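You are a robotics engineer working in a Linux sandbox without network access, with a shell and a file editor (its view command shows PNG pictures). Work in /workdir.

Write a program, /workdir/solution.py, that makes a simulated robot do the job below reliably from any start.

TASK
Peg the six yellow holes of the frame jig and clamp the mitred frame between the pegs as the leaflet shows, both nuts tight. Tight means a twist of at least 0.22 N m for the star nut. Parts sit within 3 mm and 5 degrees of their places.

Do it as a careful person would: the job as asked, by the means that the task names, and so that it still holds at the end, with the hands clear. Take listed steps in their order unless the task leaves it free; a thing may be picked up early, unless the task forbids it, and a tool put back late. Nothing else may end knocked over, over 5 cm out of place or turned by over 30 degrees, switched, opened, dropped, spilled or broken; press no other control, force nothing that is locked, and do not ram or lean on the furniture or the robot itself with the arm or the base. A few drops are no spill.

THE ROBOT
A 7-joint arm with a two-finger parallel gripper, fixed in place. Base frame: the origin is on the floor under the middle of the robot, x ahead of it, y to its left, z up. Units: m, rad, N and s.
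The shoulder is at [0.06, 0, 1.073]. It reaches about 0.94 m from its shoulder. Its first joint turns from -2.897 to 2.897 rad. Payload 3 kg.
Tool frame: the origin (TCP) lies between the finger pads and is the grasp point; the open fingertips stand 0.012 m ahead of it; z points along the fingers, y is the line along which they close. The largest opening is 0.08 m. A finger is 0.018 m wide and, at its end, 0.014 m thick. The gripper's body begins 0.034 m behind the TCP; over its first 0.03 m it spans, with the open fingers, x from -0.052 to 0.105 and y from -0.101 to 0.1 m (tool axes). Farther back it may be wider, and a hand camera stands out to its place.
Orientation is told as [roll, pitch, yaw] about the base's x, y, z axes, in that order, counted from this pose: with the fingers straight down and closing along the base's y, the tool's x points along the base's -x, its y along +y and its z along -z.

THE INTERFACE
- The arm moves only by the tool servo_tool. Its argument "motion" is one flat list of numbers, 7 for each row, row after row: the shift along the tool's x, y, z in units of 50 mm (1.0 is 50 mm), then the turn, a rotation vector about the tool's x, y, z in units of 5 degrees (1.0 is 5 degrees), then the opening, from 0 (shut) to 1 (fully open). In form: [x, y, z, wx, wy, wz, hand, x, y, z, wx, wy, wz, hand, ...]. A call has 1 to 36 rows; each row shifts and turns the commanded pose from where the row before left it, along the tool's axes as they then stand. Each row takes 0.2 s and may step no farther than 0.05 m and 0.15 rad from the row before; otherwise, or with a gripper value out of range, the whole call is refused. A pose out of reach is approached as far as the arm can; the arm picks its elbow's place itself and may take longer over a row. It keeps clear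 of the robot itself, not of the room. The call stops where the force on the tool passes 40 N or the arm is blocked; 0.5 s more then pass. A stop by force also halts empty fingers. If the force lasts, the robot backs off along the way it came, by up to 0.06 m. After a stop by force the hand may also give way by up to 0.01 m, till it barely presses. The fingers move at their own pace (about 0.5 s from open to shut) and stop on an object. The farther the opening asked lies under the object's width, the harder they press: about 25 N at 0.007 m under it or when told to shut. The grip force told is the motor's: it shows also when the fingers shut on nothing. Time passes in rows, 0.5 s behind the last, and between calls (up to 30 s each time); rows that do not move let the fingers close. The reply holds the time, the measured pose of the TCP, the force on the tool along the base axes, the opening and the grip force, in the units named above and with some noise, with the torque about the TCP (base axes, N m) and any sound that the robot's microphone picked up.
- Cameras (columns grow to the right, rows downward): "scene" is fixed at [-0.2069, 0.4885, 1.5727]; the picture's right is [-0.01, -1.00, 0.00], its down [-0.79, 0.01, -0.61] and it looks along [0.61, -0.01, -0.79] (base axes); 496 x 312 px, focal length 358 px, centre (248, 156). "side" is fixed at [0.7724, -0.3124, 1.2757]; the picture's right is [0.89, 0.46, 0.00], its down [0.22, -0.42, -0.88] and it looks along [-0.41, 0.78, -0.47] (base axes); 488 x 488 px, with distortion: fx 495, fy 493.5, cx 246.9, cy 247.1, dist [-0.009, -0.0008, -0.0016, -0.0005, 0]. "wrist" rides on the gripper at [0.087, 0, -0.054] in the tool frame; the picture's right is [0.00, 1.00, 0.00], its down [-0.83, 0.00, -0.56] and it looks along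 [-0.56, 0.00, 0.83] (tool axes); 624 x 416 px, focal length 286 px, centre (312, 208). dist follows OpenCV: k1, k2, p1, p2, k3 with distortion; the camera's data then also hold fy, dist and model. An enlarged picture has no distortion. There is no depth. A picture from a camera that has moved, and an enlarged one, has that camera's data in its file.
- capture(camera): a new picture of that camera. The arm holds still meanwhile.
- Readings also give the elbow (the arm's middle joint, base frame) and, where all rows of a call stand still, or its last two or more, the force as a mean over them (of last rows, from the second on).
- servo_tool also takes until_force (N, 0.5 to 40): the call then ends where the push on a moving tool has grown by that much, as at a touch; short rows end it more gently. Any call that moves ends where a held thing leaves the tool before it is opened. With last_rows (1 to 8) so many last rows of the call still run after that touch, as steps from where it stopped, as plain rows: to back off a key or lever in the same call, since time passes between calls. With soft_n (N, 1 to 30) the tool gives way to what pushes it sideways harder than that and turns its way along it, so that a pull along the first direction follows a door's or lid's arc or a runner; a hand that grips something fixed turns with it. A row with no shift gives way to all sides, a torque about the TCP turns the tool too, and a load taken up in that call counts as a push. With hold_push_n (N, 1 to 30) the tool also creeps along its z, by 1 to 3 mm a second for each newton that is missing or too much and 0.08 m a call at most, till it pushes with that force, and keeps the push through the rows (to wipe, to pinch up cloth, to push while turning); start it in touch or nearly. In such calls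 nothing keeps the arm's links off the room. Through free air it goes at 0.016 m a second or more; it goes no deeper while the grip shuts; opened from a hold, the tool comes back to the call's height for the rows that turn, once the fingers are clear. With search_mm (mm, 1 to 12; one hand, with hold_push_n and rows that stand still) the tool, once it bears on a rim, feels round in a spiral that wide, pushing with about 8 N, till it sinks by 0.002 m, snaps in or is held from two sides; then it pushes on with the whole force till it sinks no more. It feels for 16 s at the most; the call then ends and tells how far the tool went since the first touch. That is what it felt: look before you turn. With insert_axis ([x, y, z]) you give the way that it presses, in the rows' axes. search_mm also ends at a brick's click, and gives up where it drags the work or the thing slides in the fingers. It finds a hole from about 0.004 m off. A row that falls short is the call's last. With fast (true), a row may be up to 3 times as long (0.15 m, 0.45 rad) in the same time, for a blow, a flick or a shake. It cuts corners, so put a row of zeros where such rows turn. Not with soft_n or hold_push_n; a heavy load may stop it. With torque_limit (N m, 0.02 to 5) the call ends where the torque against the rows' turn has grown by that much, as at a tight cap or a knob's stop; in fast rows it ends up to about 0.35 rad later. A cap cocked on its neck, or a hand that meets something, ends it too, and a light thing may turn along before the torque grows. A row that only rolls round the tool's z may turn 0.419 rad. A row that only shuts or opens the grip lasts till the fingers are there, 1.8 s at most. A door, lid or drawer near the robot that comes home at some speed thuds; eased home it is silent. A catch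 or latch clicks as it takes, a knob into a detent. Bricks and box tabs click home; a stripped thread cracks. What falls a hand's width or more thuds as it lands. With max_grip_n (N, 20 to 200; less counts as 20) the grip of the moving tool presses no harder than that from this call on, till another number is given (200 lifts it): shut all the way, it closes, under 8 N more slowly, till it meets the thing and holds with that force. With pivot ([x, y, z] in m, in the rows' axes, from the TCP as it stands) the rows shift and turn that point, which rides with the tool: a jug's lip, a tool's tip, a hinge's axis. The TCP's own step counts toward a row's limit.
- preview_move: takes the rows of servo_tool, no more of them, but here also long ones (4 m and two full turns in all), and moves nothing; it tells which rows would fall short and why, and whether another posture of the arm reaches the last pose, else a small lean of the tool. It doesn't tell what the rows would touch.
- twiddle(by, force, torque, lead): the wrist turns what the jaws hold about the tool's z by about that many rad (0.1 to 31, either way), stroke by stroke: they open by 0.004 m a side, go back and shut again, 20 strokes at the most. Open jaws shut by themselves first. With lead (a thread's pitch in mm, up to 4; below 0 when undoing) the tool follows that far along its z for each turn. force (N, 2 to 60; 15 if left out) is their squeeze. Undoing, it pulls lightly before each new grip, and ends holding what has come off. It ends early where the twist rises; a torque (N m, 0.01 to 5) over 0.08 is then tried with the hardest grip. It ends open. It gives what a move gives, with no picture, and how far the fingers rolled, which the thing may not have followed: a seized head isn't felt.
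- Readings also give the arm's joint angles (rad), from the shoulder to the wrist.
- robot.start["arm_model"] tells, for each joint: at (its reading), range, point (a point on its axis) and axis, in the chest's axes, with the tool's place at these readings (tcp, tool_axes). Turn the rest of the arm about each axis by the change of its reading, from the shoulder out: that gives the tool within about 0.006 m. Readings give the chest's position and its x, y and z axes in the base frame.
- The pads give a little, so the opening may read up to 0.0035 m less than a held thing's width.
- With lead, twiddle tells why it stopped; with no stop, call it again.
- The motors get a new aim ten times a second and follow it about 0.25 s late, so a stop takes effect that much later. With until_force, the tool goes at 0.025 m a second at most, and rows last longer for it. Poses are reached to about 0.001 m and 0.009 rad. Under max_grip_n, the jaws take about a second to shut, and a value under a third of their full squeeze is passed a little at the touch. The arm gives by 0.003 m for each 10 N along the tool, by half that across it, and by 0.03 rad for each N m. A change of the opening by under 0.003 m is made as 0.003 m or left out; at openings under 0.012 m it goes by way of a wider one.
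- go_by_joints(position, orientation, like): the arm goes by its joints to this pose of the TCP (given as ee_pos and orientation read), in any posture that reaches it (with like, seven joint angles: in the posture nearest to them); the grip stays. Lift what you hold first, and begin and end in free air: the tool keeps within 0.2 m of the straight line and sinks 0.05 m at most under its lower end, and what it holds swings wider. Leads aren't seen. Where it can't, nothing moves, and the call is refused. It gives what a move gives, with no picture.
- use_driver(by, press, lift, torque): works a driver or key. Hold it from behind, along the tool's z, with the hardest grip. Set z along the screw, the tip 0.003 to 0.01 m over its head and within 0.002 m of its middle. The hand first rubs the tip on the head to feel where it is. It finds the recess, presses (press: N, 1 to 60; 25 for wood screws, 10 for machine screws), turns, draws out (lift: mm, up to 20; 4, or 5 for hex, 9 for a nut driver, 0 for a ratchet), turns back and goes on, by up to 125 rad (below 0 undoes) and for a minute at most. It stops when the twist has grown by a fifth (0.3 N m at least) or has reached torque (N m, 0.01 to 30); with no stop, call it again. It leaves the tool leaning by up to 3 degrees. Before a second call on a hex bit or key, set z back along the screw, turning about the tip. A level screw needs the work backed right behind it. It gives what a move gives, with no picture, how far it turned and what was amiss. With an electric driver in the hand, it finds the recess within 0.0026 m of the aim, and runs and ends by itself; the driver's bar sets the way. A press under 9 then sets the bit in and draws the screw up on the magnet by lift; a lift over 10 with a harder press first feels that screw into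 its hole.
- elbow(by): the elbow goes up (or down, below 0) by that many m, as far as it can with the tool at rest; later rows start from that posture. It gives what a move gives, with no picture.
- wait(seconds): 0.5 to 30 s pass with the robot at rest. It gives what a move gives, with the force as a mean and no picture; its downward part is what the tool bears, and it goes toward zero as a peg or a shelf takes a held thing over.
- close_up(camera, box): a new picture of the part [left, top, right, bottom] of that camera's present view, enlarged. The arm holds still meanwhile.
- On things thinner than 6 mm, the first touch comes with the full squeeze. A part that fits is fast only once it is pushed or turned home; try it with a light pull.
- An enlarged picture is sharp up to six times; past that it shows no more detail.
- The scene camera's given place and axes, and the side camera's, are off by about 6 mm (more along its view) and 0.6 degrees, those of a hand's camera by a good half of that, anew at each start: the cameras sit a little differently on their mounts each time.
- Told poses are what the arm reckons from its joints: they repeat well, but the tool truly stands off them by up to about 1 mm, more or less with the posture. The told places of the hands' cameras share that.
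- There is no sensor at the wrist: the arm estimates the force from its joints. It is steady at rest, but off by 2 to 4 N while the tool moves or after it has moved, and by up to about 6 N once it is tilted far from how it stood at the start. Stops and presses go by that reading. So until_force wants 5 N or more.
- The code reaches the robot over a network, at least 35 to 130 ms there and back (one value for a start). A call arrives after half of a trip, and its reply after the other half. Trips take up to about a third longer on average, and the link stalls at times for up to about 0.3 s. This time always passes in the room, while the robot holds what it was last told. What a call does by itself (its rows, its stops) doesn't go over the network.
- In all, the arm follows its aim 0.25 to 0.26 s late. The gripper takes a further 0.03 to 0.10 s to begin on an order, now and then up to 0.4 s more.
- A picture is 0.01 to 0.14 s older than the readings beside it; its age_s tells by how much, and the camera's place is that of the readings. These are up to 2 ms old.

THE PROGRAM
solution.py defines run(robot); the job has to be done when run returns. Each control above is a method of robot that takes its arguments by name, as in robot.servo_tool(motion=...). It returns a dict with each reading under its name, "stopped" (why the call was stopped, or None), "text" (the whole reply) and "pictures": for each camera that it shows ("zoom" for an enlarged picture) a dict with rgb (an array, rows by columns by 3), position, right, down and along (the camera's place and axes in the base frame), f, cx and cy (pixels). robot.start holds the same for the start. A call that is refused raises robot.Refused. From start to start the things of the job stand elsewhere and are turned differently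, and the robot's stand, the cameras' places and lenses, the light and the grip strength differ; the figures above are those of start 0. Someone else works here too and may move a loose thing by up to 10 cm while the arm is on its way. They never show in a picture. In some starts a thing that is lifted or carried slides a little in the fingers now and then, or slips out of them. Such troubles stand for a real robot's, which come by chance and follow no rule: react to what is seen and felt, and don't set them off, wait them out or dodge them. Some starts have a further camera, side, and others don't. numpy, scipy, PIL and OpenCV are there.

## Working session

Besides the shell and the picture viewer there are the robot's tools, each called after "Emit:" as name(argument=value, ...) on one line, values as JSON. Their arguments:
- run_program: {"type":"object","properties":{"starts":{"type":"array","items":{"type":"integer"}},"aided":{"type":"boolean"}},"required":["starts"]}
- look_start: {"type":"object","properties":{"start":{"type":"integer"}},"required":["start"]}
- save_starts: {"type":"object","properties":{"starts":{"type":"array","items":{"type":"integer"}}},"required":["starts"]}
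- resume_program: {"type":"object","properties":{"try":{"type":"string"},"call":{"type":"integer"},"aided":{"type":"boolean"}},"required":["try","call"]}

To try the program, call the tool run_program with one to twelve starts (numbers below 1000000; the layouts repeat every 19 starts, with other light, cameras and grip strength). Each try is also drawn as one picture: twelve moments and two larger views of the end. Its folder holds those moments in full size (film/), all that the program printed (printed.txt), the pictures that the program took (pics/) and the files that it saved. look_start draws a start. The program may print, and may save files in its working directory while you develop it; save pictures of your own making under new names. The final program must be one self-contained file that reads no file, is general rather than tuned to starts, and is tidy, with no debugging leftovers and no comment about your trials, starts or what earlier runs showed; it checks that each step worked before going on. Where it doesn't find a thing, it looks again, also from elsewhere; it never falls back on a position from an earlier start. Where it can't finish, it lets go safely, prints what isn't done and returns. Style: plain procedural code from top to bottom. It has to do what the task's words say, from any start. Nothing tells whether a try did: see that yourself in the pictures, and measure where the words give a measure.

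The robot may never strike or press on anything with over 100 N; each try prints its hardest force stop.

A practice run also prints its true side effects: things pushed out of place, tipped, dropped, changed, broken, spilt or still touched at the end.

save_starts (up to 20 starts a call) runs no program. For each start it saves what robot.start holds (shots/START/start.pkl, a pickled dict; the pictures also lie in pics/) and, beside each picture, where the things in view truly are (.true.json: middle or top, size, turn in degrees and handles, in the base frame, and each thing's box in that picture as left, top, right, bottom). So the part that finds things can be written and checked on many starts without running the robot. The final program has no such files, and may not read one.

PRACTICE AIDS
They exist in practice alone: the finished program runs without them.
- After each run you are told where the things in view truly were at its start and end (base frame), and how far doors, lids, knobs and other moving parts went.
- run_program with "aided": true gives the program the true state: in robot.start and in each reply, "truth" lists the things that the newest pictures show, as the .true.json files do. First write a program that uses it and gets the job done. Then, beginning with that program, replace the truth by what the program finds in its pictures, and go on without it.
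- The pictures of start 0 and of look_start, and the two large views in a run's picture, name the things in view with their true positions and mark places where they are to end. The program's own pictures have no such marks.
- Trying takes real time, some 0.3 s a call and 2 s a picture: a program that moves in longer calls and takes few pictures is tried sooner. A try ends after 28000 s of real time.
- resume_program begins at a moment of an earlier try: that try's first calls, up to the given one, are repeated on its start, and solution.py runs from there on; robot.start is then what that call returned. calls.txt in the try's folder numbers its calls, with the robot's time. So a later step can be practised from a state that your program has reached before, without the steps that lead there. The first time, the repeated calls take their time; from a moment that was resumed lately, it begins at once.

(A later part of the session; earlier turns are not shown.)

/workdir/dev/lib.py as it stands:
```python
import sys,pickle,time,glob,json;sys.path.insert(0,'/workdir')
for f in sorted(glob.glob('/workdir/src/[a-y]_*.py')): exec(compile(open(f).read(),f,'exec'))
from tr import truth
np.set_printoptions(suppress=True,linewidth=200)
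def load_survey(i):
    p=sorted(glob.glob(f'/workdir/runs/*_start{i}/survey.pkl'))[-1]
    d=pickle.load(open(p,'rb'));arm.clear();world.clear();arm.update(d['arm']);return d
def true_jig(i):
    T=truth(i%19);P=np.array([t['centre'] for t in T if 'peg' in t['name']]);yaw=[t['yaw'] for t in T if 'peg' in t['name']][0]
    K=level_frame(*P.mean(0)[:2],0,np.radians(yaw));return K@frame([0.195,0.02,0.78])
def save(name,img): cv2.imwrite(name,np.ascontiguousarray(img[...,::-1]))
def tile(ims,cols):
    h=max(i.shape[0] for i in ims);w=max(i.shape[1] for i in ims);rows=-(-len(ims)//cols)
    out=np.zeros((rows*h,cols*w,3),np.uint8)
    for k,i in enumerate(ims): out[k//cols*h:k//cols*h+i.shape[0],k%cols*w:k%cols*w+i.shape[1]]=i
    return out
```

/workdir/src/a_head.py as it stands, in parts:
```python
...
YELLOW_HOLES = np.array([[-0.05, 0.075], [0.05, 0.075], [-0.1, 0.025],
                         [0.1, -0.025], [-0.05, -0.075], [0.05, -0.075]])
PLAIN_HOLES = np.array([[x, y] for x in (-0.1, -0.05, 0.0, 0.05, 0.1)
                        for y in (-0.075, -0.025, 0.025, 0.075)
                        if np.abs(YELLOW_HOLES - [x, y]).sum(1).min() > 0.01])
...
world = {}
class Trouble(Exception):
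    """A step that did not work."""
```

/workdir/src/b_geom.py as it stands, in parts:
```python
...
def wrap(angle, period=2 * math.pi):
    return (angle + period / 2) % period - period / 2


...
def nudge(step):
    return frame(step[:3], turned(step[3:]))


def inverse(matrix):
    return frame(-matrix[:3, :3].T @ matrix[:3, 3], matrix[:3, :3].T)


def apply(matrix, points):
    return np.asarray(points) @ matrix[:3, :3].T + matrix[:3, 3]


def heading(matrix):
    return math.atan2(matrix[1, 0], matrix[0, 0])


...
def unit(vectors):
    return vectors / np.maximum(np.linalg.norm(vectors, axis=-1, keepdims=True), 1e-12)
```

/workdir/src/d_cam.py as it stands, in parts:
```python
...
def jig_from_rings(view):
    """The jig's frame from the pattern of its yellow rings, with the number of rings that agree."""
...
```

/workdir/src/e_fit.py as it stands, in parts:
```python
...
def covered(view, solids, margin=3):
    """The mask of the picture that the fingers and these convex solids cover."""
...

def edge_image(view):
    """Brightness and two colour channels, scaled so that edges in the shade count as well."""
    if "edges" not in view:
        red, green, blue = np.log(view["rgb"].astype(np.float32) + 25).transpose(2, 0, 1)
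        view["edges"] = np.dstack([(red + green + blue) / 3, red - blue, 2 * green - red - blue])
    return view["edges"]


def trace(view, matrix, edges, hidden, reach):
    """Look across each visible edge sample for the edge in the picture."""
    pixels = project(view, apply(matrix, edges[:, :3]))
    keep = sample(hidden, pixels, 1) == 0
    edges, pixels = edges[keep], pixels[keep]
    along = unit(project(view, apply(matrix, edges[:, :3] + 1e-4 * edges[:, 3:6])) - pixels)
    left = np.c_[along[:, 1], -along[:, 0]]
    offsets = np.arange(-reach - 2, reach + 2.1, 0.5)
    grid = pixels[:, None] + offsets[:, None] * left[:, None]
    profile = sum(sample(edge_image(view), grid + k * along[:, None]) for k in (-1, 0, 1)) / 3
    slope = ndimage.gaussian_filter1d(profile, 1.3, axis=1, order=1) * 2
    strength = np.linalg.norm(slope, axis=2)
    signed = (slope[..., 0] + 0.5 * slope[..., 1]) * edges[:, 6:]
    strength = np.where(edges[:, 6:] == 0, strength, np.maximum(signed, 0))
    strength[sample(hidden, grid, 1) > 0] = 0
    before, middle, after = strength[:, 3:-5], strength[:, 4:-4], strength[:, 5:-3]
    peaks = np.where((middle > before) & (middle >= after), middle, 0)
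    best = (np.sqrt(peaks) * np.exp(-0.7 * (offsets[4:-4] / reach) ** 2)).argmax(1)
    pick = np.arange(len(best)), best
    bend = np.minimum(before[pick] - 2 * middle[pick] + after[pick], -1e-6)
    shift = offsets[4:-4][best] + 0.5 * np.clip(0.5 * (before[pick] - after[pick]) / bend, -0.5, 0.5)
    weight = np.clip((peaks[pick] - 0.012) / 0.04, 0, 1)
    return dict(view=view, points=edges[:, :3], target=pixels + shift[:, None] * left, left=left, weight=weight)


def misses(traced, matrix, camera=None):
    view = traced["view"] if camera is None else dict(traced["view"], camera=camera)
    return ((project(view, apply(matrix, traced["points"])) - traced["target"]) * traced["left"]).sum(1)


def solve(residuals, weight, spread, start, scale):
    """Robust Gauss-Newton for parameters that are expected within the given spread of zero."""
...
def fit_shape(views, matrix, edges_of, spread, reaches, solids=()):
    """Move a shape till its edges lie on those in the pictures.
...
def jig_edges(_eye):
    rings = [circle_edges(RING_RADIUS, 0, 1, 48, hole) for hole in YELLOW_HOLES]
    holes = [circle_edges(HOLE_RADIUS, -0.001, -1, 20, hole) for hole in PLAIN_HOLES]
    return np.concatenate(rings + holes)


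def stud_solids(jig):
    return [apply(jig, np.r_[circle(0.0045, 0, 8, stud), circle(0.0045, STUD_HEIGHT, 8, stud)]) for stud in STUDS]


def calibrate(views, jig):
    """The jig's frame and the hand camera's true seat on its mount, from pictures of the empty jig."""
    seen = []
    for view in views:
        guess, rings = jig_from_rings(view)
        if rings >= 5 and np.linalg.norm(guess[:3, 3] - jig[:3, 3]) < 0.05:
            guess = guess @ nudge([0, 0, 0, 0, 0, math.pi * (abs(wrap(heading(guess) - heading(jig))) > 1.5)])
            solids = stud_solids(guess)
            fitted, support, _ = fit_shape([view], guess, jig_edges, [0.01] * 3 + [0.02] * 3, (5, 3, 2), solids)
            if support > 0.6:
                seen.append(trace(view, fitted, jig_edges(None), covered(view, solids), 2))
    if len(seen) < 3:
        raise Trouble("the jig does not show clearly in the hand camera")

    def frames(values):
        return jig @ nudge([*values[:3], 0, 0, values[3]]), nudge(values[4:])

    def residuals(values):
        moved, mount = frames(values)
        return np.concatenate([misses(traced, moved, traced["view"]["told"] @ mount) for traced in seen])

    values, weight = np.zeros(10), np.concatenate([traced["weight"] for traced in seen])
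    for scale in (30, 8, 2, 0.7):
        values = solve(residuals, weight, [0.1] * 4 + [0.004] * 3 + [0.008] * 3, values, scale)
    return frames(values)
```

View /workdir/v.png

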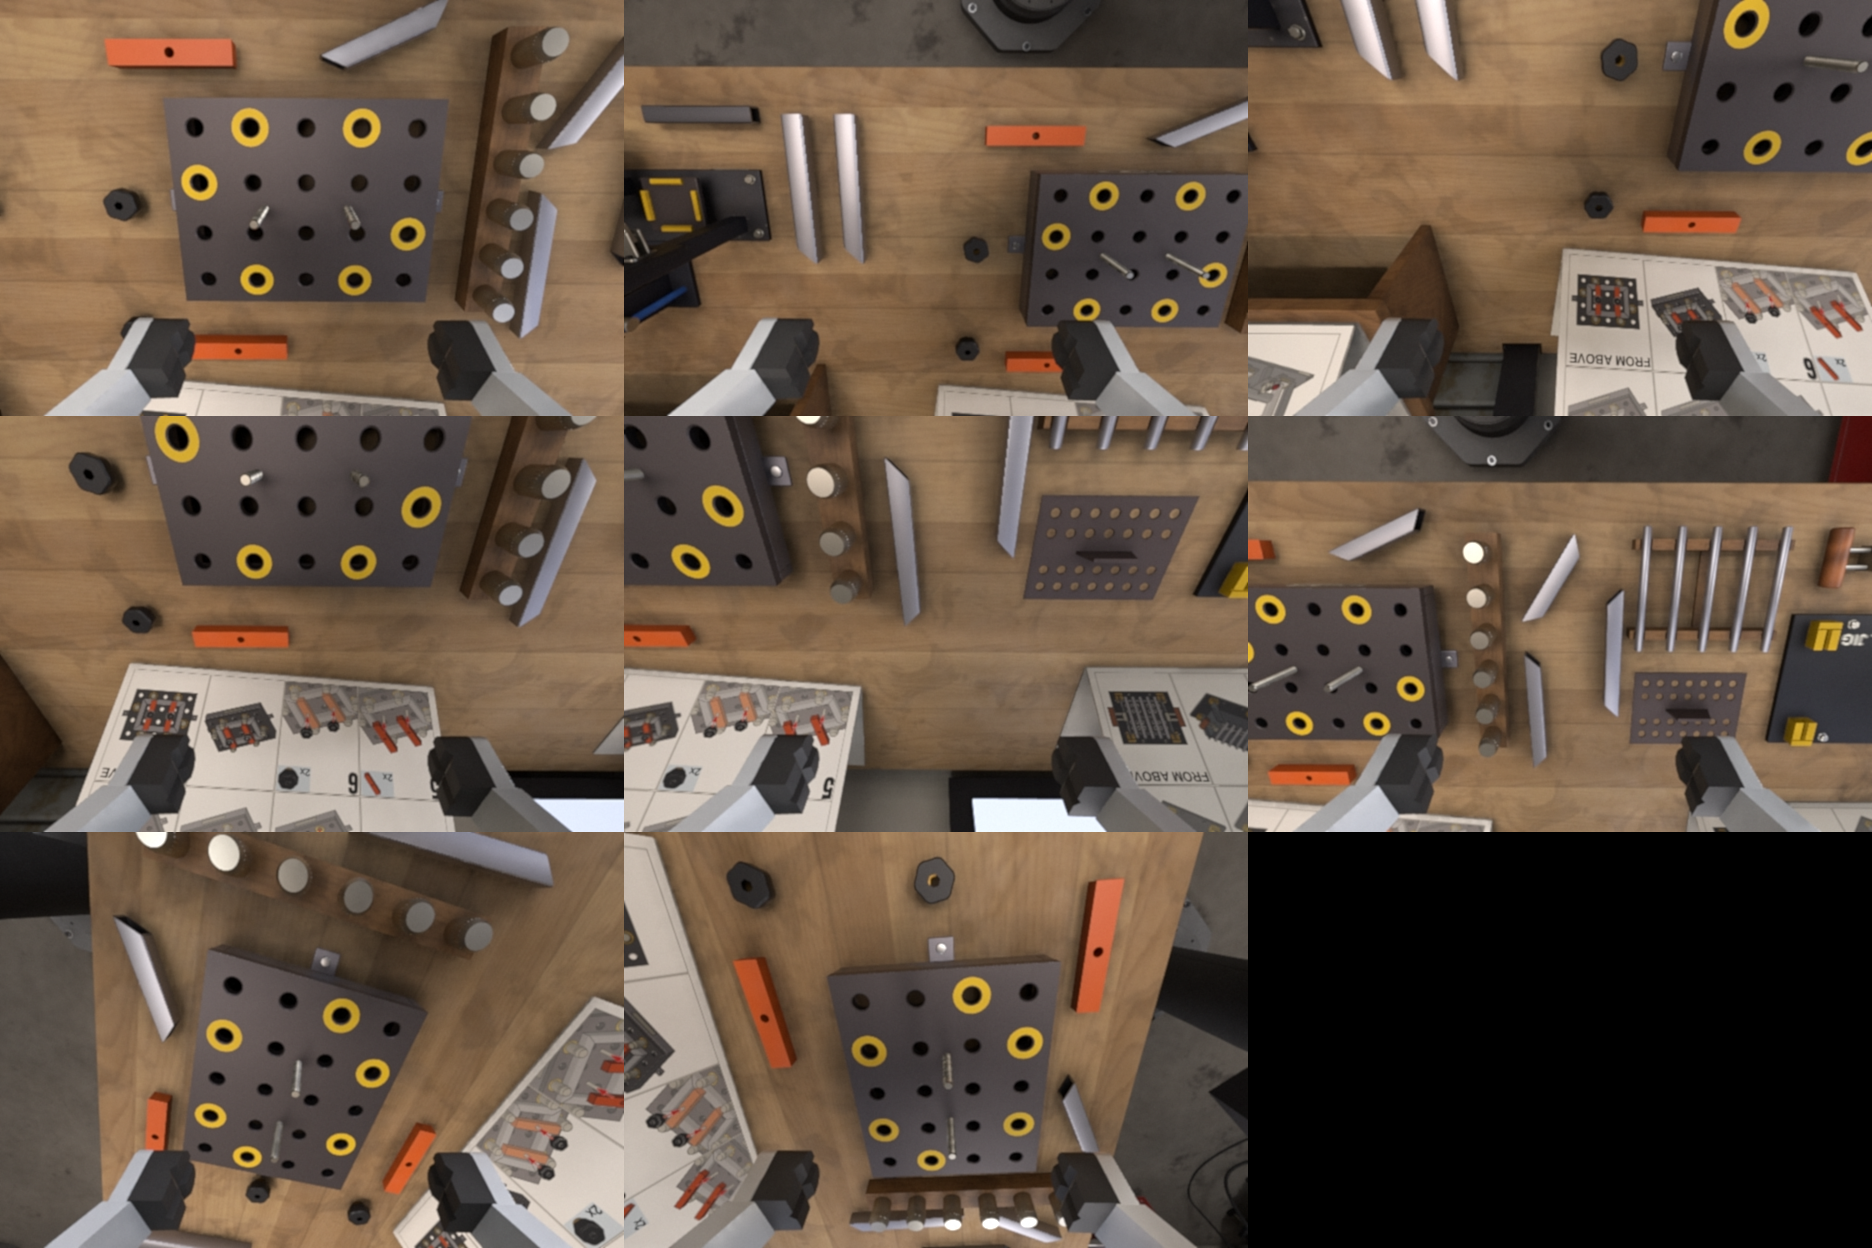

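```bash
cd /workdir; python - <<'EOF'
s=open('src/e_fit.py').read()
i=s.index('def calibrate')
s=s[:i]+'''def calibrate(views, jig):
    """The jig's frame and the hand camera's true seat on its mount, from pictures of the empty jig."""
    seen = []
    for view in views:
        guess, rings = jig_from_rings(view)
        if rings >= 4 and np.linalg.norm(guess[:3, 3] - jig[:3, 3]) < 0.04:
            guess = guess @ nudge([0, 0, 0, 0, 0, math.pi * (abs(wrap(heading(guess) - heading(jig))) > 1.5)])
            solids = stud_solids(guess)
            fitted, support, _ = fit_shape([view], guess, jig_edges, [0.01] * 3 + [0.02] * 3, (5, 3, 2), solids)
            if support > 0.5:
                seen.append(trace(view, fitted, jig_edges(None), covered(view, solids), 2))
    if len(seen) < 3:
        raise Trouble("the jig does not show clearly in the hand camera")

    def frames(values):
        return jig @ nudge([*values[:3], 0, 0, values[3]]), nudge(values[4:])

    def residuals(values):
        moved, mount = frames(values)
        return np.concatenate([misses(traced, moved, traced["view"]["told"] @ mount) for traced in seen])

    values, weight = np.zeros(10), np.concatenate([traced["weight"] for traced in seen])
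    for scale in (30, 8, 2, 1):
        values = solve(residuals, weight * min(scale, 10) ** 2, [0.1] * 4 + [0.005, 0.005, 0.008] + [0.008] * 3, values, scale)
    world['dbg']=[(round(float(np.median(np.abs(misses(t, frames(values)[0], t["view"]["told"] @ frames(values)[1])))),2),len(t['weight'])) for t in seen]
    return frames(values)
'''
open('src/e_fit.py','w').write(s)
EOF
cat > dev/t2.py <<'EOF'
exec(open('dev/lib.py').read())
for i in range(10):
    d=load_survey(i);K=true_jig(i);t=time.time()
    J,M=calibrate(d['views'],d['jig']);E=inverse(K)@J
    print(i,(E[:3,3]*1000).round(1),round(heading(E),4),(M[:3,3]*1000).round(1),Rotation.from_matrix(M[:3,:3]).as_rotvec().round(4),world['dbg'],round(time.time()-t,1), d['views'][0]['f'], (inverse(d['views'][0]['tool'])@d['views'][0]['told'])[:3,3].round(4))
EOF
python dev/t2.py; python - <<'EOF'
import pickle
for i in range(19):
    s=pickle.load(open(f'/workdir/shots/{i}/start.pkl','rb'));p=s['pictures']['wrist'];print(i,p['rgb'].shape,{k:p[k] for k in p if k not in('rgb','position','right','down','along')},s['chest position'])
EOF
```

```text
0 [ 0.3 -0.1  0.5] 0.0008 [0.1 2.8 1.9] [-0.0025  0.0052  0.0024] [(0.44, 540), (0.52, 466), (0.46, 412), (0.56, 542), (0.43, 564)] 0.3 286.2 [ 0.0866 -0.0001 -0.0532]
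1 [-0.2  0.3 -0.3] -0.0008 [ 1.2 -2.7  6.6] [ 0.0038 -0.0016  0.001 ] [(0.4, 535), (0.37, 424), (0.4, 412), (0.39, 348), (0.39, 545), (0.32, 559)] 0.3 286.2 [ 0.0866  0.0005 -0.0532]
2 [ 2.  -0.8 -0.7] -0.0026 [1.2 1.5 3.7] [-0.001   0.0016  0.0027] [(0.33, 552), (0.49, 464), (0.42, 412), (0.63, 410), (0.44, 565), (0.43, 561)] 0.3 286.2 [ 0.0867  0.0003 -0.0532]
3 [ 2.   0.3 -0.1] -0.0008 [-1.1 -5.3  6.7] [ 0.0001  0.0011 -0.0067] [(0.68, 552), (0.85, 469), (0.68, 399), (0.94, 415), (0.83, 543), (0.78, 567)] 0.3 286.2 [ 0.0864 -0.0003 -0.0537]
4 [0.5 0.7 0.6] -0.0013 [-0.8  3.3  2.9] [ 0.0006 -0.0069 -0.0013] [(0.34, 550), (0.25, 449), (0.35, 397), (0.28, 383), (0.33, 532), (0.32, 566)] 0.3 286.2 [ 0.0865 -0.0003 -0.0528]
5 [ 0.5 -0.1  0.3] -0.0021 [-2.9  3.1  3.7] [-0.0017 -0.0036  0.0033] [(0.35, 544), (0.24, 417), (0.35, 412), (0.26, 554), (0.25, 561)] 0.3 286.2 [ 0.0866 -0.0004 -0.0532]
6 [0.  0.1 0.9] 0.0006 [-0.4 -0.7 -4.1] [-0.0028  0.0005 -0.005 ] [(0.28, 551), (0.45, 439), (0.38, 415), (0.55, 414), (0.41, 562), (0.38, 560)] 0.3 286.2 [ 0.0867 -0.0003 -0.0527]
7 [0.7 0.1 0.6] 0.0019 [ 1.3 -2.2  0.9] [ 0.     -0.0002  0.0038] [(0.57, 552), (0.58, 453), (0.56, 420), (0.68, 432), (0.57, 568), (0.52, 559)] 0.3 286.2 [ 0.0865 -0.0002 -0.0534]
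8 [ 0.4 -0.3 -0.3] -0.001 [0.9 2.3 0.8] [-0.0079 -0.0014  0.0024] [(0.18, 556), (0.15, 477), (0.21, 401), (0.2, 422), (0.2, 555), (0.13, 565)] 0.3 286.2 [ 0.0868  0.0001 -0.053 ]
9 [ 0.  -0.9  0.4] -0.0006 [-1.3  2.  -3.7] [-0.0039 -0.0028  0.0022] [(0.43, 547), (0.49, 452), (0.44, 412), (0.58, 376), (0.57, 545), (0.52, 563)] 0.3 286.2 [ 0.0867  0.0005 -0.0534]
0 (416, 624, 3) {'f': 286.2, 'cx': 312.0, 'cy': 208.0, 'age_s': 0.04} [0.0001, 0.0001, 1.073]
1 (416, 624, 3) {'f': 286.2, 'cx': 312.0, 'cy': 208.0, 'age_s': 0.032} [0.0, 0.0, 1.0729]
2 (416, 624, 3) {'f': 286.2, 'cx': 312.0, 'cy': 208.0, 'age_s': 0.026} [-0.0001, 0.0001, 1.073]
3 (416, 624, 3) {'f': 286.2, 'cx': 312.0, 'cy': 208.0, 'age_s': 0.05} [-0.0, -0.0001, 1.0729]
4 (416, 624, 3) {'f': 286.2, 'cx': 312.0, 'cy': 208.0, 'age_s': 0.136} [0.0001, -0.0, 1.0731]
5 (416, 624, 3) {'f': 286.2, 'cx': 312.0, 'cy': 208.0, 'age_s': 0.104} [-0.0, -0.0001, 1.0731]
6 (416, 624, 3) {'f': 286.2, 'cx': 312.0, 'cy': 208.0, 'age_s': 0.033} [-0.0001, -0.0001, 1.0731]
7 (416, 624, 3) {'f': 286.2, 'cx': 312.0, 'cy': 208.0, 'age_s': 0.106} [0.0001, -0.0001, 1.0729]
8 (416, 624, 3) {'f': 286.2, 'cx': 312.0, 'cy': 208.0, 'age_s': 0.021} [-0.0, 0.0, 1.073]
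9 (416, 624, 3) {'f': 286.2, 'cx': 312.0, 'cy': 208.0, 'age_s': 0.115} [0.0, -0.0001, 1.0729]
10 (416, 624, 3) {'f': 286.2, 'cx': 312.0, 'cy': 208.0, 'age_s': 0.028} [0.0, 0.0002, 1.0732]
11 (416, 624, 3) {'f': 286.2, 'cx': 312.0, 'cy': 208.0, 'age_s': 0.083} [0.0001, 0.0, 1.0731]
12 (416, 624, 3) {'f': 286.2, 'cx': 312.0, 'cy': 208.0, 'age_s': 0.127} [-0.0001, 0.0003, 1.073]
13 (416, 624, 3) {'f': 286.2, 'cx': 312.0, 'cy': 208.0, 'age_s': 0.119} [0.0, 0.0, 1.073]
14 (416, 624, 3) {'f': 286.2, 'cx': 312.0, 'cy': 208.0, 'age_s': 0.016} [-0.0001, 0.0001, 1.0731]
15 (416, 624, 3) {'f': 286.2, 'cx': 312.0, 'cy': 208.0, 'age_s': 0.037} [0.0001, -0.0001, 1.0729]
16 (416, 624, 3) {'f': 286.2, 'cx': 312.0, 'cy': 208.0, 'age_s': 0.09} [0.0, 0.0001, 1.073]
17 (416, 624, 3) {'f': 286.2, 'cx': 312.0, 'cy': 208.0, 'age_s': 0.054} [0.0002, 0.0001, 1.0731]
18 (416, 624, 3) {'f': 286.2, 'cx': 312.0, 'cy': 208.0, 'age_s': 0.02} [-0.0, 0.0001, 1.073]
```

```bash
cd /workdir; cat > dev/t3.py <<'EOF'
exec(open('dev/lib.py').read())
from scipy.optimize import least_squares
for i in range(10):
    d=load_survey(i);K=true_jig(i)
    J,M=calibrate(d['views'],d['jig'])
    seen=[]
    for v in d['views']:
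        v['camera']=v['told']@M
        t=trace(v,J,jig_edges(None),covered(v,stud_solids(J)),3)
        if len(t['weight'])>150: seen.append(t)
    H=np.r_[YELLOW_HOLES,PLAIN_HOLES]
    def res(x,mask,split=False):
        x=x*mask
        Jm=J@nudge([*x[:3],0,0,x[3]]);Mm=M@nudge(x[4:10]);out=[]
        for t in seen:
            P=t['points'];k=np.linalg.norm(P[:,None,:2]-H,axis=2).argmin(1);ring=k<6
            r=unit(P[:,:2]-H[k]);P=P.copy();P[:,:2]+=r*np.where(ring,x[10],x[11])[:,None];P[:,2]+=np.where(ring,0,x[12])
            L=apply(inverse(t['view']['told']@Mm)@Jm,P);u=L[:,:2]/L[:,2:];r2=(u**2).sum(1,keepdims=True)
            p=u*(1+x[13]+x[14]*r2)*t['view']['f']+t['view']['centre']+x[15:17]*286
            out.append(((p-t['target'])*t['left']).sum(1)*t['weight'])
        return out if split else np.r_[np.concatenate(out),x*0.1]
    for name,m in [('rad',[1]*13+[0]*4),('f',[1]*14+[0]*3),('fk',[1]*15+[0]*2),('all',[1]*17)]:
        m=np.array(m);r=least_squares(res,np.zeros(17),args=(m,),loss='soft_l1',f_scale=0.3,x_scale=1e-3);x=r.x
        E=inverse(K)@J@nudge([*x[:3],0,0,x[3]])
        print(i,name,(E[:3,3]*1000).round(1),round(heading(E),4),(x[10:13]*1000).round(2),x[13:].round(4),[round(float(np.median(abs(o))),2) for o in res(x,m,True)])
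EOF
python dev/t3.py
```

```text
0 rad [ 0.2 -0.1  0.3] 0.0003 [ 0.38 -0.74 -0.22] [0. 0. 0. 0.] [0.14, 0.15, 0.12, 0.14, 0.11, 0.18, 0.18, 0.14]
0 f [ 0.2 -0.1  0.4] 0.0003 [ 0.38 -0.74 -0.22] [-0.0023  0.      0.      0.    ] [0.15, 0.14, 0.12, 0.15, 0.11, 0.17, 0.18, 0.14]
0 fk [ 0.2 -0.1  0.4] 0.0003 [ 0.38 -0.74 -0.22] [-0.0009 -0.0008  0.      0.    ] [0.15, 0.14, 0.13, 0.15, 0.11, 0.18, 0.18, 0.14]
0 all [ 0.2 -0.1  0.3] 0.0003 [ 0.38 -0.74 -0.22] [-0.003  -0.0007  0.0007 -0.0017] [0.14, 0.15, 0.13, 0.14, 0.11, 0.18, 0.18, 0.14]
1 rad [-0.3  0.3  0.1] -0.0006 [ 0.23 -0.57 -0.21] [0. 0. 0. 0.] [0.19, 0.21, 0.22, 0.18, 0.13, 0.14, 0.14, 0.16]
1 f [-0.3  0.3  0.3] -0.0006 [ 0.23 -0.57 -0.21] [-0.0035  0.      0.      0.    ] [0.19, 0.18, 0.21, 0.18, 0.15, 0.14, 0.14, 0.14]
1 fk [-0.3  0.3  0.3] -0.0006 [ 0.23 -0.57 -0.2 ] [-0.0025 -0.0005  0.      0.    ] [0.19, 0.19, 0.21, 0.18, 0.14, 0.14, 0.14, 0.14]
1 all [-0.3  0.3  0.1] -0.0007 [ 0.23 -0.57 -0.19] [-0.0077 -0.0001  0.0008 -0.0043] [0.19, 0.17, 0.21, 0.17, 0.14, 0.13, 0.14, 0.14]
2 rad [ 1.9 -0.8 -0.4] -0.0026 [ 0.3  -0.65 -0.3 ] [0. 0. 0. 0.] [0.2, 0.18, 0.23, 0.19, 0.12, 0.18, 0.16, 0.2]
2 f [ 1.9 -0.8 -0.8] -0.0026 [ 0.31 -0.65 -0.29] [0.0053 0.     0.     0.    ] [0.19, 0.19, 0.24, 0.18, 0.14, 0.2, 0.16, 0.18]
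2 fk [ 1.9 -0.8 -0.7] -0.0027 [ 0.31 -0.65 -0.3 ] [0.0033 0.0012 0.     0.    ] [0.16, 0.2, 0.24, 0.17, 0.13, 0.21, 0.15, 0.17]
2 all [ 1.9 -0.8 -0.5] -0.0025 [ 0.32 -0.65 -0.29] [ 0.0117  0.0006 -0.0018  0.0071] [0.13, 0.16, 0.22, 0.18, 0.14, 0.2, 0.16, 0.17]
3 rad [ 1.8  0.1 -1.5] -0.0025 [ 0.62 -1.13 -0.18] [0. 0. 0. 0.] [0.19, 0.22, 0.22, 0.2, 0.2, 0.28, 0.19, 0.17]
3 f [ 1.8  0.1 -1.5] -0.0025 [ 0.62 -1.13 -0.18] [-0.0006  0.      0.      0.    ] [0.19, 0.22, 0.22, 0.2, 0.2, 0.28, 0.19, 0.17]
3 fk [ 1.8  0.1 -1.5] -0.0025 [ 0.62 -1.13 -0.18] [-0.0002 -0.0002  0.      0.    ] [0.19, 0.22, 0.22, 0.2, 0.2, 0.28, 0.18, 0.17]
3 all [ 1.8  0.1 -1.6] -0.0024 [ 0.61 -1.13 -0.18] [-0.0025 -0.0001 -0.0016 -0.0021] [0.19, 0.21, 0.21, 0.19, 0.2, 0.28, 0.2, 0.18]
4 rad [0.5 0.7 0.3] -0.001 [ 0.13 -0.44 -0.38] [0. 0. 0. 0.] [0.29, 0.27, 0.13, 0.19, 0.43, 0.18, 0.14, 0.14]
4 f [0.5 0.7 0.9] -0.001 [ 0.13 -0.45 -0.38] [-0.0063  0.      0.      0.    ] [0.32, 0.27, 0.14, 0.18, 0.45, 0.15, 0.13, 0.12]
4 fk [0.5 0.7 0.8] -0.001 [ 0.13 -0.45 -0.38] [-0.0043 -0.0011  0.      0.    ] [0.31, 0.26, 0.15, 0.18, 0.46, 0.17, 0.13, 0.11]
4 all [0.5 0.7 0.3] -0.001 [ 0.12 -0.45 -0.35] [-0.0154 -0.0005 -0.0007 -0.01  ] [0.26, 0.18, 0.14, 0.2, 0.46, 0.15, 0.14, 0.12]
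5 rad [ 0.5 -0.2  0.4] -0.0013 [ 0.17 -0.33 -0.01] [0. 0. 0. 0.] [0.26, 0.14, 0.28, 0.23, 0.2, 0.22, 0.15, 0.21]
5 f [ 0.5 -0.2  0.3] -0.0013 [ 0.17 -0.33 -0.01] [0.001 0.    0.    0.   ] [0.25, 0.14, 0.28, 0.23, 0.2, 0.22, 0.15, 0.21]
5 fk [ 0.5 -0.2  0.3] -0.0013 [ 0.17 -0.33 -0.01] [ 0.0023 -0.0007  0.      0.    ] [0.24, 0.15, 0.27, 0.23, 0.21, 0.23, 0.15, 0.21]
5 all [ 0.5 -0.2 -0.1] -0.0014 [ 0.17 -0.34 -0.01] [-0.0075 -0.0001  0.0014 -0.0084] [0.21, 0.14, 0.27, 0.23, 0.18, 0.18, 0.16, 0.22]
6 rad [0.  0.1 0.7] 0.0003 [ 0.27 -0.65 -0.25] [0. 0. 0. 0.] [0.25, 0.17, 0.13, 0.14, 0.09, 0.19, 0.13, 0.13]
6 f [0.  0.1 0.8] 0.0003 [ 0.27 -0.65 -0.25] [-0.0013  0.      0.      0.    ] [0.25, 0.16, 0.13, 0.13, 0.09, 0.18, 0.14, 0.13]
6 fk [0.  0.1 0.9] 0.0003 [ 0.27 -0.65 -0.26] [-0.0031  0.0011  0.      0.    ] [0.23, 0.17, 0.14, 0.13, 0.1, 0.18, 0.13, 0.13]
6 all [0.  0.1 1.3] 0.0004 [ 0.28 -0.65 -0.27] [ 0.0089  0.0004 -0.0015  0.0096] [0.16, 0.13, 0.15, 0.12, 0.11, 0.18, 0.14, 0.13]
7 rad [0.6 0.1 0.7] 0.0012 [ 0.47 -0.85 -0.26] [0. 0. 0. 0.] [0.2, 0.17, 0.15, 0.23, 0.2, 0.25, 0.18, 0.18]
7 f [0.6 0.1 0.3] 0.0012 [ 0.48 -0.85 -0.26] [0.0041 0.     0.     0.    ] [0.19, 0.18, 0.16, 0.25, 0.21, 0.24, 0.19, 0.17]
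7 fk [0.6 0.1 0.3] 0.0012 [ 0.48 -0.85 -0.26] [ 0.0045 -0.0003  0.      0.    ] [0.18, 0.18, 0.16, 0.25, 0.21, 0.24, 0.19, 0.17]
7 all [0.6 0.1 0.2] 0.0013 [ 0.48 -0.85 -0.26] [ 0.0007 -0.     -0.0018 -0.0033] [0.16, 0.17, 0.16, 0.26, 0.19, 0.24, 0.19, 0.19]
8 rad [ 0.4 -0.2 -0.3] -0.001 [ 0.03 -0.36 -0.27] [0. 0. 0. 0.] [0.12, 0.1, 0.09, 0.14, 0.1, 0.14, 0.11, 0.08]
8 f [ 0.4 -0.3 -0.6] -0.001 [ 0.04 -0.35 -0.28] [0.004 0.    0.    0.   ] [0.11, 0.1, 0.09, 0.14, 0.09, 0.11, 0.1, 0.08]
8 fk [ 0.4 -0.3 -0.6] -0.001 [ 0.04 -0.35 -0.27] [ 0.0049 -0.0005  0.      0.    ] [0.1, 0.09, 0.1, 0.15, 0.09, 0.11, 0.1, 0.08]
8 all [ 0.4 -0.3 -0.6] -0.001 [ 0.04 -0.35 -0.27] [ 0.0045 -0.0005  0.0001 -0.0003] [0.1, 0.09, 0.1, 0.15, 0.09, 0.11, 0.1, 0.08]
9 rad [-0.  -0.9  0.6] -0.0007 [ 0.37 -0.69 -0.29] [0. 0. 0. 0.] [0.15, 0.15, 0.14, 0.24, 0.13, 0.24, 0.2, 0.15]
9 f [-0.  -0.9  0.6] -0.0007 [ 0.37 -0.69 -0.29] [-0.0003  0.      0.      0.    ] [0.16, 0.14, 0.13, 0.24, 0.13, 0.24, 0.2, 0.14]
9 fk [-0.  -0.9  0.5] -0.0007 [ 0.37 -0.69 -0.29] [ 0.002  -0.0014  0.      0.    ] [0.15, 0.14, 0.13, 0.24, 0.11, 0.22, 0.2, 0.13]
9 all [-0.  -0.9  0.3] -0.0007 [ 0.37 -0.69 -0.28] [-0.0038 -0.001  -0.0001 -0.0051] [0.16, 0.12, 0.12, 0.22, 0.12, 0.19, 0.2, 0.14]
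```

```bash
cd /workdir; python - <<'EOF'
s=open('src/e_fit.py').read()
a=s.index('def edge_image');b=s.index('def trace')
s=s[:a]+'''def edge_image(view):
    """Brightness and two colour channels."""
    if "edges" not in view:
        red, green, blue = view["rgb"].astype(np.float32).transpose(2, 0, 1)
        view["edges"] = np.dstack([(red + green + blue) / 3, red - blue, 2 * green - red - blue])
    return view["edges"]


'''+s[b:]
s=s.replace('''    slope = ndimage.gaussian_filter1d(profile, 1.3, axis=1, order=1) * 2
''','''    slope = ndimage.gaussian_filter1d(profile, 1.3, axis=1, order=1) * 2 / (profile[..., :1].mean(1, keepdims=True) + 25)
''')
open('src/e_fit.py','w').write(s)
EOF
sed -i "s/for name,m in .*:/for name,m in [('rad',[1]*13+[0]*4)]:/" dev/t3.py; python dev/t3.py; python dev/t2.py | cut -c1-150
```

```text
0 rad [ 0.2 -0.1  0.2] 0.0003 [ 0.2 -0.4 -0.1] [0. 0. 0. 0.] [0.15, 0.14, 0.17, 0.12, 0.11, 0.15, 0.18, 0.14]
1 rad [-0.3  0.3  0.1] -0.0008 [ 0.11 -0.35 -0.13] [0. 0. 0. 0.] [0.21, 0.21, 0.26, 0.2, 0.17, 0.11, 0.14, 0.17]
2 rad [ 1.9 -0.8 -0.4] -0.0026 [ 0.14 -0.4  -0.27] [0. 0. 0. 0.] [0.19, 0.18, 0.22, 0.22, 0.15, 0.18, 0.13, 0.2]
3 rad [ 1.8  0.1 -1.5] -0.0025 [ 0.33 -0.65 -0.07] [0. 0. 0. 0.] [0.17, 0.2, 0.18, 0.16, 0.15, 0.18, 0.18, 0.17]
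4 rad [0.5 0.6 0.3] -0.001 [ 0.06 -0.29 -0.38] [0. 0. 0. 0.] [0.29, 0.26, 0.12, 0.21, 0.4, 0.19, 0.15, 0.15]
5 rad [ 0.5 -0.2  0.4] -0.0013 [ 0.08 -0.16  0.06] [0. 0. 0. 0.] [0.29, 0.15, 0.35, 0.27, 0.23, 0.21, 0.16, 0.2]
6 rad [-0.   0.1  0.8] 0.0003 [ 0.12 -0.43 -0.23] [0. 0. 0. 0.] [0.25, 0.17, 0.12, 0.12, 0.08, 0.2, 0.12, 0.13]
7 rad [0.6 0.1 0.7] 0.0012 [ 0.25 -0.53 -0.19] [0. 0. 0. 0.] [0.21, 0.16, 0.16, 0.22, 0.19, 0.25, 0.17, 0.18]
8 rad [ 0.3 -0.3 -0.3] -0.0011 [ 0.   -0.17 -0.11] [0. 0. 0. 0.] [0.17, 0.1, 0.12, 0.2, 0.1, 0.19, 0.14, 0.1]
9 rad [-0.  -0.9  0.6] -0.0006 [ 0.18 -0.42 -0.25] [0. 0. 0. 0.] [0.17, 0.15, 0.14, 0.23, 0.12, 0.22, 0.21, 0.15]
0 [ 0.2 -0.1  0.5] 0.0007 [0.1 2.6 1.8] [-0.0031  0.0051  0.0025] [(0.25, 541), (0.3, 466), (0.25, 412), (0.34, 542), (0.23, 564)] 0.3 286.2 [ 0.0866 
1 [-0.3  0.2 -0.2] -0.001 [ 1.2 -2.8  6.6] [ 0.0035 -0.0015  0.0011] [(0.3, 534), (0.23, 426), (0.3, 412), (0.25, 345), (0.25, 545), (0.23, 559)] 0.3 
2 [ 1.9 -0.8 -0.7] -0.0027 [1.2 1.4 3.8] [-0.001   0.0019  0.0028] [(0.17, 552), (0.32, 468), (0.25, 412), (0.4, 409), (0.25, 563), (0.29, 561)] 0.3 2
3 [ 1.8  0.2 -1.1] -0.0018 [-0.9 -6.3  7.4] [-0.0021  0.0009 -0.006 ] [(0.38, 554), (0.47, 469), (0.35, 399), (0.52, 417), (0.46, 544), (0.38, 566)] 0
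4 [0.5 0.7 0.6] -0.0014 [-0.8  3.3  3. ] [ 0.0008 -0.0069 -0.0013] [(0.32, 550), (0.19, 450), (0.3, 397), (0.23, 383), (0.26, 532), (0.26, 566)] 0.3 2
5 [ 0.4 -0.2  0.3] -0.002 [-2.9  3.1  3.7] [-0.0018 -0.0037  0.0033] [(0.32, 543), (0.19, 417), (0.31, 412), (0.15, 554), (0.25, 561)] 0.3 286.2 [ 0.0
6 [0.  0.1 0.8] 0.0004 [-0.4 -0.9 -3.9] [-0.0032  0.0006 -0.0049] [(0.19, 551), (0.29, 442), (0.25, 414), (0.37, 414), (0.22, 562), (0.21, 560)] 0.3 2
7 [0.6 0.1 0.7] 0.0016 [ 1.3 -2.4  0.8] [-0.0005 -0.0001  0.0039] [(0.33, 552), (0.3, 455), (0.33, 420), (0.43, 430), (0.34, 567), (0.28, 559)] 0.3 28
8 [ 0.3 -0.2 -0.1] -0.0012 [0.9 2.4 0.6] [-0.0079 -0.0015  0.0023] [(0.19, 556), (0.12, 477), (0.22, 401), (0.18, 422), (0.17, 555), (0.14, 565)] 0.3 
9 [-0.  -0.9  0.2] -0.0006 [-1.3  1.8 -3.6] [-0.0044 -0.0027  0.0023] [(0.25, 549), (0.3, 453), (0.24, 412), (0.37, 377), (0.34, 545), (0.3, 563)] 0.3
```

```bash
cd /workdir; python - <<'EOF'
s=open('src/e_fit.py').read()
s=s.replace('''"""Brightness and two colour channels."""''','''"""Brightness and two colour channels, in linear light, where blur does not shift an edge."""''')
s=s.replace('''red, green, blue = view["rgb"].astype(np.float32).transpose(2, 0, 1)''','''red, green, blue = (view["rgb"].astype(np.float32).transpose(2, 0, 1) / 255) ** 2.2''')
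s=s.replace('''order=1) * 2 / (profile[..., :1].mean(1, keepdims=True) + 25)''','''order=1) / (profile[..., :1].mean(1, keepdims=True) + 0.02)''')
open('src/e_fit.py','w').write(s)
EOF
python dev/t3.py; python dev/t2.py | cut -c1-150
```

```text
0 rad [ 0.2 -0.1  0.2] 0.0002 [-0.01  0.2   0.23] [0. 0. 0. 0.] [0.15, 0.12, 0.21, 0.14, 0.08, 0.13, 0.17, 0.14]
1 rad [-0.4  0.3  0.1] -0.0008 [-0.01  0.08  0.15] [0. 0. 0. 0.] [0.32, 0.24, 0.32, 0.28, 0.23, 0.1, 0.15, 0.19]
2 rad [ 1.9 -0.8 -0.5] -0.0025 [-0.04  0.11 -0.01] [0. 0. 0. 0.] [0.21, 0.19, 0.25, 0.24, 0.2, 0.25, 0.14, 0.19]
3 rad [ 1.7  0.1 -1.5] -0.0024 [-0.01  0.12  0.18] [0. 0. 0. 0.] [0.15, 0.13, 0.16, 0.16, 0.09, 0.09, 0.18, 0.15]
4 rad [0.5 0.6 0.4] -0.0009 [-0.01  0.05 -0.16] [0. 0. 0. 0.] [0.33, 0.27, 0.15, 0.28, 0.39, 0.21, 0.24, 0.21]
5 rad [ 0.5 -0.2  0.4] -0.0012 [-0.02  0.13  0.22] [0. 0. 0. 0.] [0.35, 0.15, 0.4, 0.34, 0.26, 0.19, 0.16, 0.22]
6 rad [-0.   0.   0.8] 0.0004 [-0.03  0.05  0.  ] [0. 0. 0. 0.] [0.25, 0.18, 0.13, 0.14, 0.12, 0.22, 0.12, 0.14]
7 rad [0.6 0.  0.7] 0.0012 [-0.03  0.09  0.01] [0. 0. 0. 0.] [0.22, 0.13, 0.13, 0.25, 0.21, 0.25, 0.15, 0.17]
8 rad [ 0.3 -0.2 -0.3] -0.001 [-0.03  0.26  0.42] [0. 0. 0. 0.] [0.19, 0.12, 0.2, 0.24, 0.1, 0.22, 0.16, 0.12]
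9 rad [-0.  -1.   0.6] -0.0005 [-0.02  0.15  0.05] [0. 0. 0. 0.] [0.18, 0.13, 0.16, 0.24, 0.13, 0.17, 0.24, 0.18]
0 [ 0.2 -0.1  0.6] 0.0005 [0.2 2.6 1.7] [-0.0034  0.0049  0.0026] [(0.18, 542), (0.13, 468), (0.2, 412), (0.15, 540), (0.16, 564)] 0.3 286.2 [ 0.0866 
1 [-0.4  0.2 -0.3] -0.001 [ 1.3 -2.9  6.6] [ 0.0033 -0.0016  0.0012] [(0.29, 534), (0.23, 426), (0.25, 412), (0.1, 345), (0.18, 545), (0.19, 559)] 0.3
2 [ 1.9 -0.8 -0.6] -0.0027 [1.2 1.4 3.8] [-0.0013  0.002   0.0029] [(0.21, 552), (0.2, 468), (0.24, 412), (0.22, 409), (0.12, 563), (0.21, 561)] 0.3 2
3 [ 1.8  0.1 -1.2] -0.002 [-0.8 -6.5  7.4] [-0.0024  0.0007 -0.0057] [(0.16, 554), (0.14, 470), (0.19, 399), (0.08, 415), (0.16, 543), (0.15, 566)] 0.
4 [0.5 0.6 0.8] -0.0014 [-0.7  3.3  2.8] [ 0.0007 -0.0071 -0.0012] [(0.31, 551), (0.18, 450), (0.29, 397), (0.21, 383), (0.23, 531), (0.2, 566)] 0.3 2
5 [ 0.4 -0.1  0.1] -0.002 [-2.8  3.1  3.8] [-0.0017 -0.0037  0.0034] [(0.28, 543), (0.17, 418), (0.28, 412), (0.15, 554), (0.25, 561)] 0.3 286.2 [ 0.0
6 [-0.   0.   0.9] 0.0004 [-0.4 -0.9 -4. ] [-0.0034  0.0005 -0.0048] [(0.24, 550), (0.19, 443), (0.15, 415), (0.22, 415), (0.12, 562), (0.14, 560)] 0.
7 [0.6 0.  0.7] 0.0016 [ 1.3 -2.5  0.9] [-0.001  -0.0001  0.0039] [(0.23, 552), (0.11, 455), (0.27, 420), (0.18, 430), (0.15, 566), (0.18, 559)] 0.3 2
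8 [ 0.2 -0.2 -0.2] -0.001 [1.  2.2 0.8] [-0.0083 -0.0017  0.0022] [(0.2, 556), (0.16, 477), (0.32, 401), (0.15, 421), (0.17, 555), (0.16, 565)] 0.3 28
9 [-0.  -1.   0.5] -0.0005 [-1.3  1.8 -3.8] [-0.0048 -0.0028  0.0024] [(0.2, 550), (0.12, 453), (0.25, 412), (0.16, 379), (0.23, 545), (0.19, 562)] 0.
```

```bash
cd /workdir; sed -i 's/^HOLE_RADIUS = .*/HOLE_RADIUS = 0.0083/' src/a_head.py; cat > dev/t4.py <<'EOF'
exec(open('dev/lib.py').read())
ims=[]
for i in range(19):
    s=pickle.load(open(f'shots/{i}/start.pkl','rb'));ims.append(cv2.resize(s['pictures']['scene']['rgb'],(397,250),interpolation=cv2.INTER_AREA))
save('v.png',tile(ims,4))
EOF
python dev/t4.py; python tr.py | cut -c1-260
```

```text
0 14 rack [0.311 0.573 0.772] -45.0 robot [ 0.228 -0.583] lo(28,185)@178 lo(-127,141)@81 sh(-65,-8)@91 sh(-142,-64)@96 cl(369,-96)@-74 cl(479,-103)@24 st(375,80)@11 st(460,83)@-29 5
1 14 rack [0.347 0.467 0.772] -45.0 robot [ 0.128 -0.533] lo(-58,82)@91 lo(-126,70)@-106 sh(-66,-97)@97 sh(-132,-121)@-82 cl(186,212)@-125 cl(295,-146)@75 st(359,-51)@-116 st(437,130)@35 5
2 14 rack [0.347 0.608 0.772] -45.0 robot [ 0.227 -0.633] lo(-51,63)@91 lo(-109,41)@75 sh(195,-159)@-155 sh(-105,-99)@152 cl(335,151)@3 cl(243,183)@80 st(372,-19)@-17 st(476,-27)@-13 5
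3 14 rack [0.347 0.537 0.772] -45.0 robot [ 0.177 -0.582] lo(-59,94)@93 lo(-159,10)@-89 sh(122,-136)@23 sh(-83,-85)@59 cl(276,202)@-90 cl(321,-122)@90 st(387,23)@11 st(394,176)@91 5
4 14 rack [0.311 0.502 0.772] -45.0 robot [ 0.177 -0.532] lo(151,206)@-180 lo(-112,52)@-77 sh(118,-138)@-36 sh(-100,-78)@-175 cl(444,-58)@59 cl(353,-91)@1 st(298,162)@92 st(395,82)@28 5
5 14 rack [0.382 0.573 0.772] -45.0 robot [ 0.177 -0.633] lo(-64,175)@90 lo(-117,132)@101 sh(-54,-115)@94 sh(-117,-104)@79 cl(313,-140)@95 cl(412,165)@-7 st(385,25)@3 st(489,52)@74 5
6 14 rack [0.276 0.537 0.772] -45.0 robot [ 0.227 -0.533] lo(-61,100)@88 lo(-120,122)@87 sh(147,-142)@6 sh(-123,-88)@104 cl(505,143)@-78 cl(284,-134)@124 st(397,42)@9 st(481,23)@13 5
7 14 rack [0.311 0.502 0.772] -45.0 robot [ 0.177 -0.532] lo(-63,210)@166 lo(143,181)@-36 sh(-66,-106)@99 sh(128,-151)@-6 cl(409,-61)@57 cl(279,-144)@37 st(397,128)@-28 st(474,124)@-14 5
8 14 rack [0.311 0.502 0.772] -45.0 robot [ 0.177 -0.532] lo(-67,76)@94 lo(-129,88)@77 sh(-81,-116)@96 sh(-137,-81)@-90 cl(487,-101)@-15 cl(389,-54)@50 st(398,66)@22 st(491,102)@-1 5
9 14 rack [0.575 0.235 0.772] -90.0 robot [ 0.235 -0.515] lo(-60,140)@-78 lo(-134,72)@92 sh(-72,-88)@77 sh(129,-119)@-25 cl(290,-142)@70 cl(418,-29)@-78 st(351,115)@-158 st(426,85)@-21 5
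10 14 rack [0.24  0.643 0.772] -45.0 robot [ 0.327 -0.582] lo(-66,190)@94 lo(-142,87)@99 sh(-64,-68)@96 sh(-136,-107)@74 cl(437,-46)@65 cl(347,136)@-95 st(379,76)@-37 st(443,25)@5 5
11 14 rack [0.311 0.573 0.772] -45.0 robot [ 0.228 -0.583] lo(168,173)@-7 lo(-100,148)@114 sh(104,-163)@-163 sh(-109,-127)@-137 cl(455,158)@-134 cl(272,-121)@-83 st(339,171)@8 st(370,47)@16 5
12 14 rack [0.276 0.608 0.772] -45.0 robot [ 0.277 -0.583] lo(-120,116)@-58 lo(40,175)@-7 sh(-105,-93)@91 sh(-154,-102)@88 cl(430,-24)@82 cl(272,-168)@-109 st(362,132)@-5 st(433,66)@-163 5
13 14 rack [0.276 0.537 0.772] -45.0 robot [ 0.227 -0.533] lo(-65,161)@87 lo(-136,162)@87 sh(-93,-36)@109 sh(-153,-103)@87 cl(436,-33)@-102 cl(390,176)@-107 st(392,64)@-27 st(476,43)@6 5
14 14 rack [0.525 0.085 0.772] -90.0 robot [ 0.085 -0.465] lo(-47,111)@90 lo(-98,72)@86 sh(88,-122)@-36 sh(-93,-80)@2 cl(423,-71)@80 cl(373,160)@108 st(387,-12)@9 st(435,78)@-22 5
15 14 rack [0.24  0.502 0.772] -45.0 robot [ 0.227 -0.482] lo(-49,53)@93 lo(-148,67)@-81 sh(146,-108)@11 sh(-48,230)@-158 cl(356,-140)@90 cl(532,152)@-92 st(369,-38)@-94 st(418,51)@-126 5
16 14 rack [0.24  0.573 0.772] -45.0 robot [ 0.278 -0.533] lo(-48,89)@93 lo(-144,130)@-88 sh(-58,-104)@93 sh(-125,-38)@-109 cl(227,-140)@-72 cl(410,-108)@-51 st(415,46)@-1 st(428,157)@-79 5
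17 14 rack [0.347 0.537 0.772] -45.0 robot [ 0.177 -0.582] lo(326,178)@137 lo(-76,75)@-77 sh(148,211)@169 sh(-120,-122)@91 cl(100,-133)@143 cl(399,-74)@-119 st(398,6)@-141 st(437,95)@-17 5
18 14 rack [0.625 0.235 0.772] -90.0 robot [ 0.235 -0.565] lo(-46,105)@91 lo(-104,106)@79 sh(-66,-181)@-174 sh(-74,-61)@91 cl(174,-113)@69 cl(447,-48)@35 st(409,67)@163 st(495,85)@98 5
left fixture clamp lever [((70, -8), 0.892, 'None')]
pointed upright [((54, -5), 0.752, '[0.025, 0.025, 0.185]'), ((55, -5), 0.752, '[0.025, 0.025, 0.185]')]
grill rod [((-23, -8), 0.76, '[0.15, 0.01, 0.01]'), ((-19, -8), 0.76, '[0.15, 0.01, 0.01]'), ((-23, -7), 0.76, '[0.15, 0.01, 0.01]'), ((-19, -7), 0.76, '[0.15, 0.01, 0.01]')]
```

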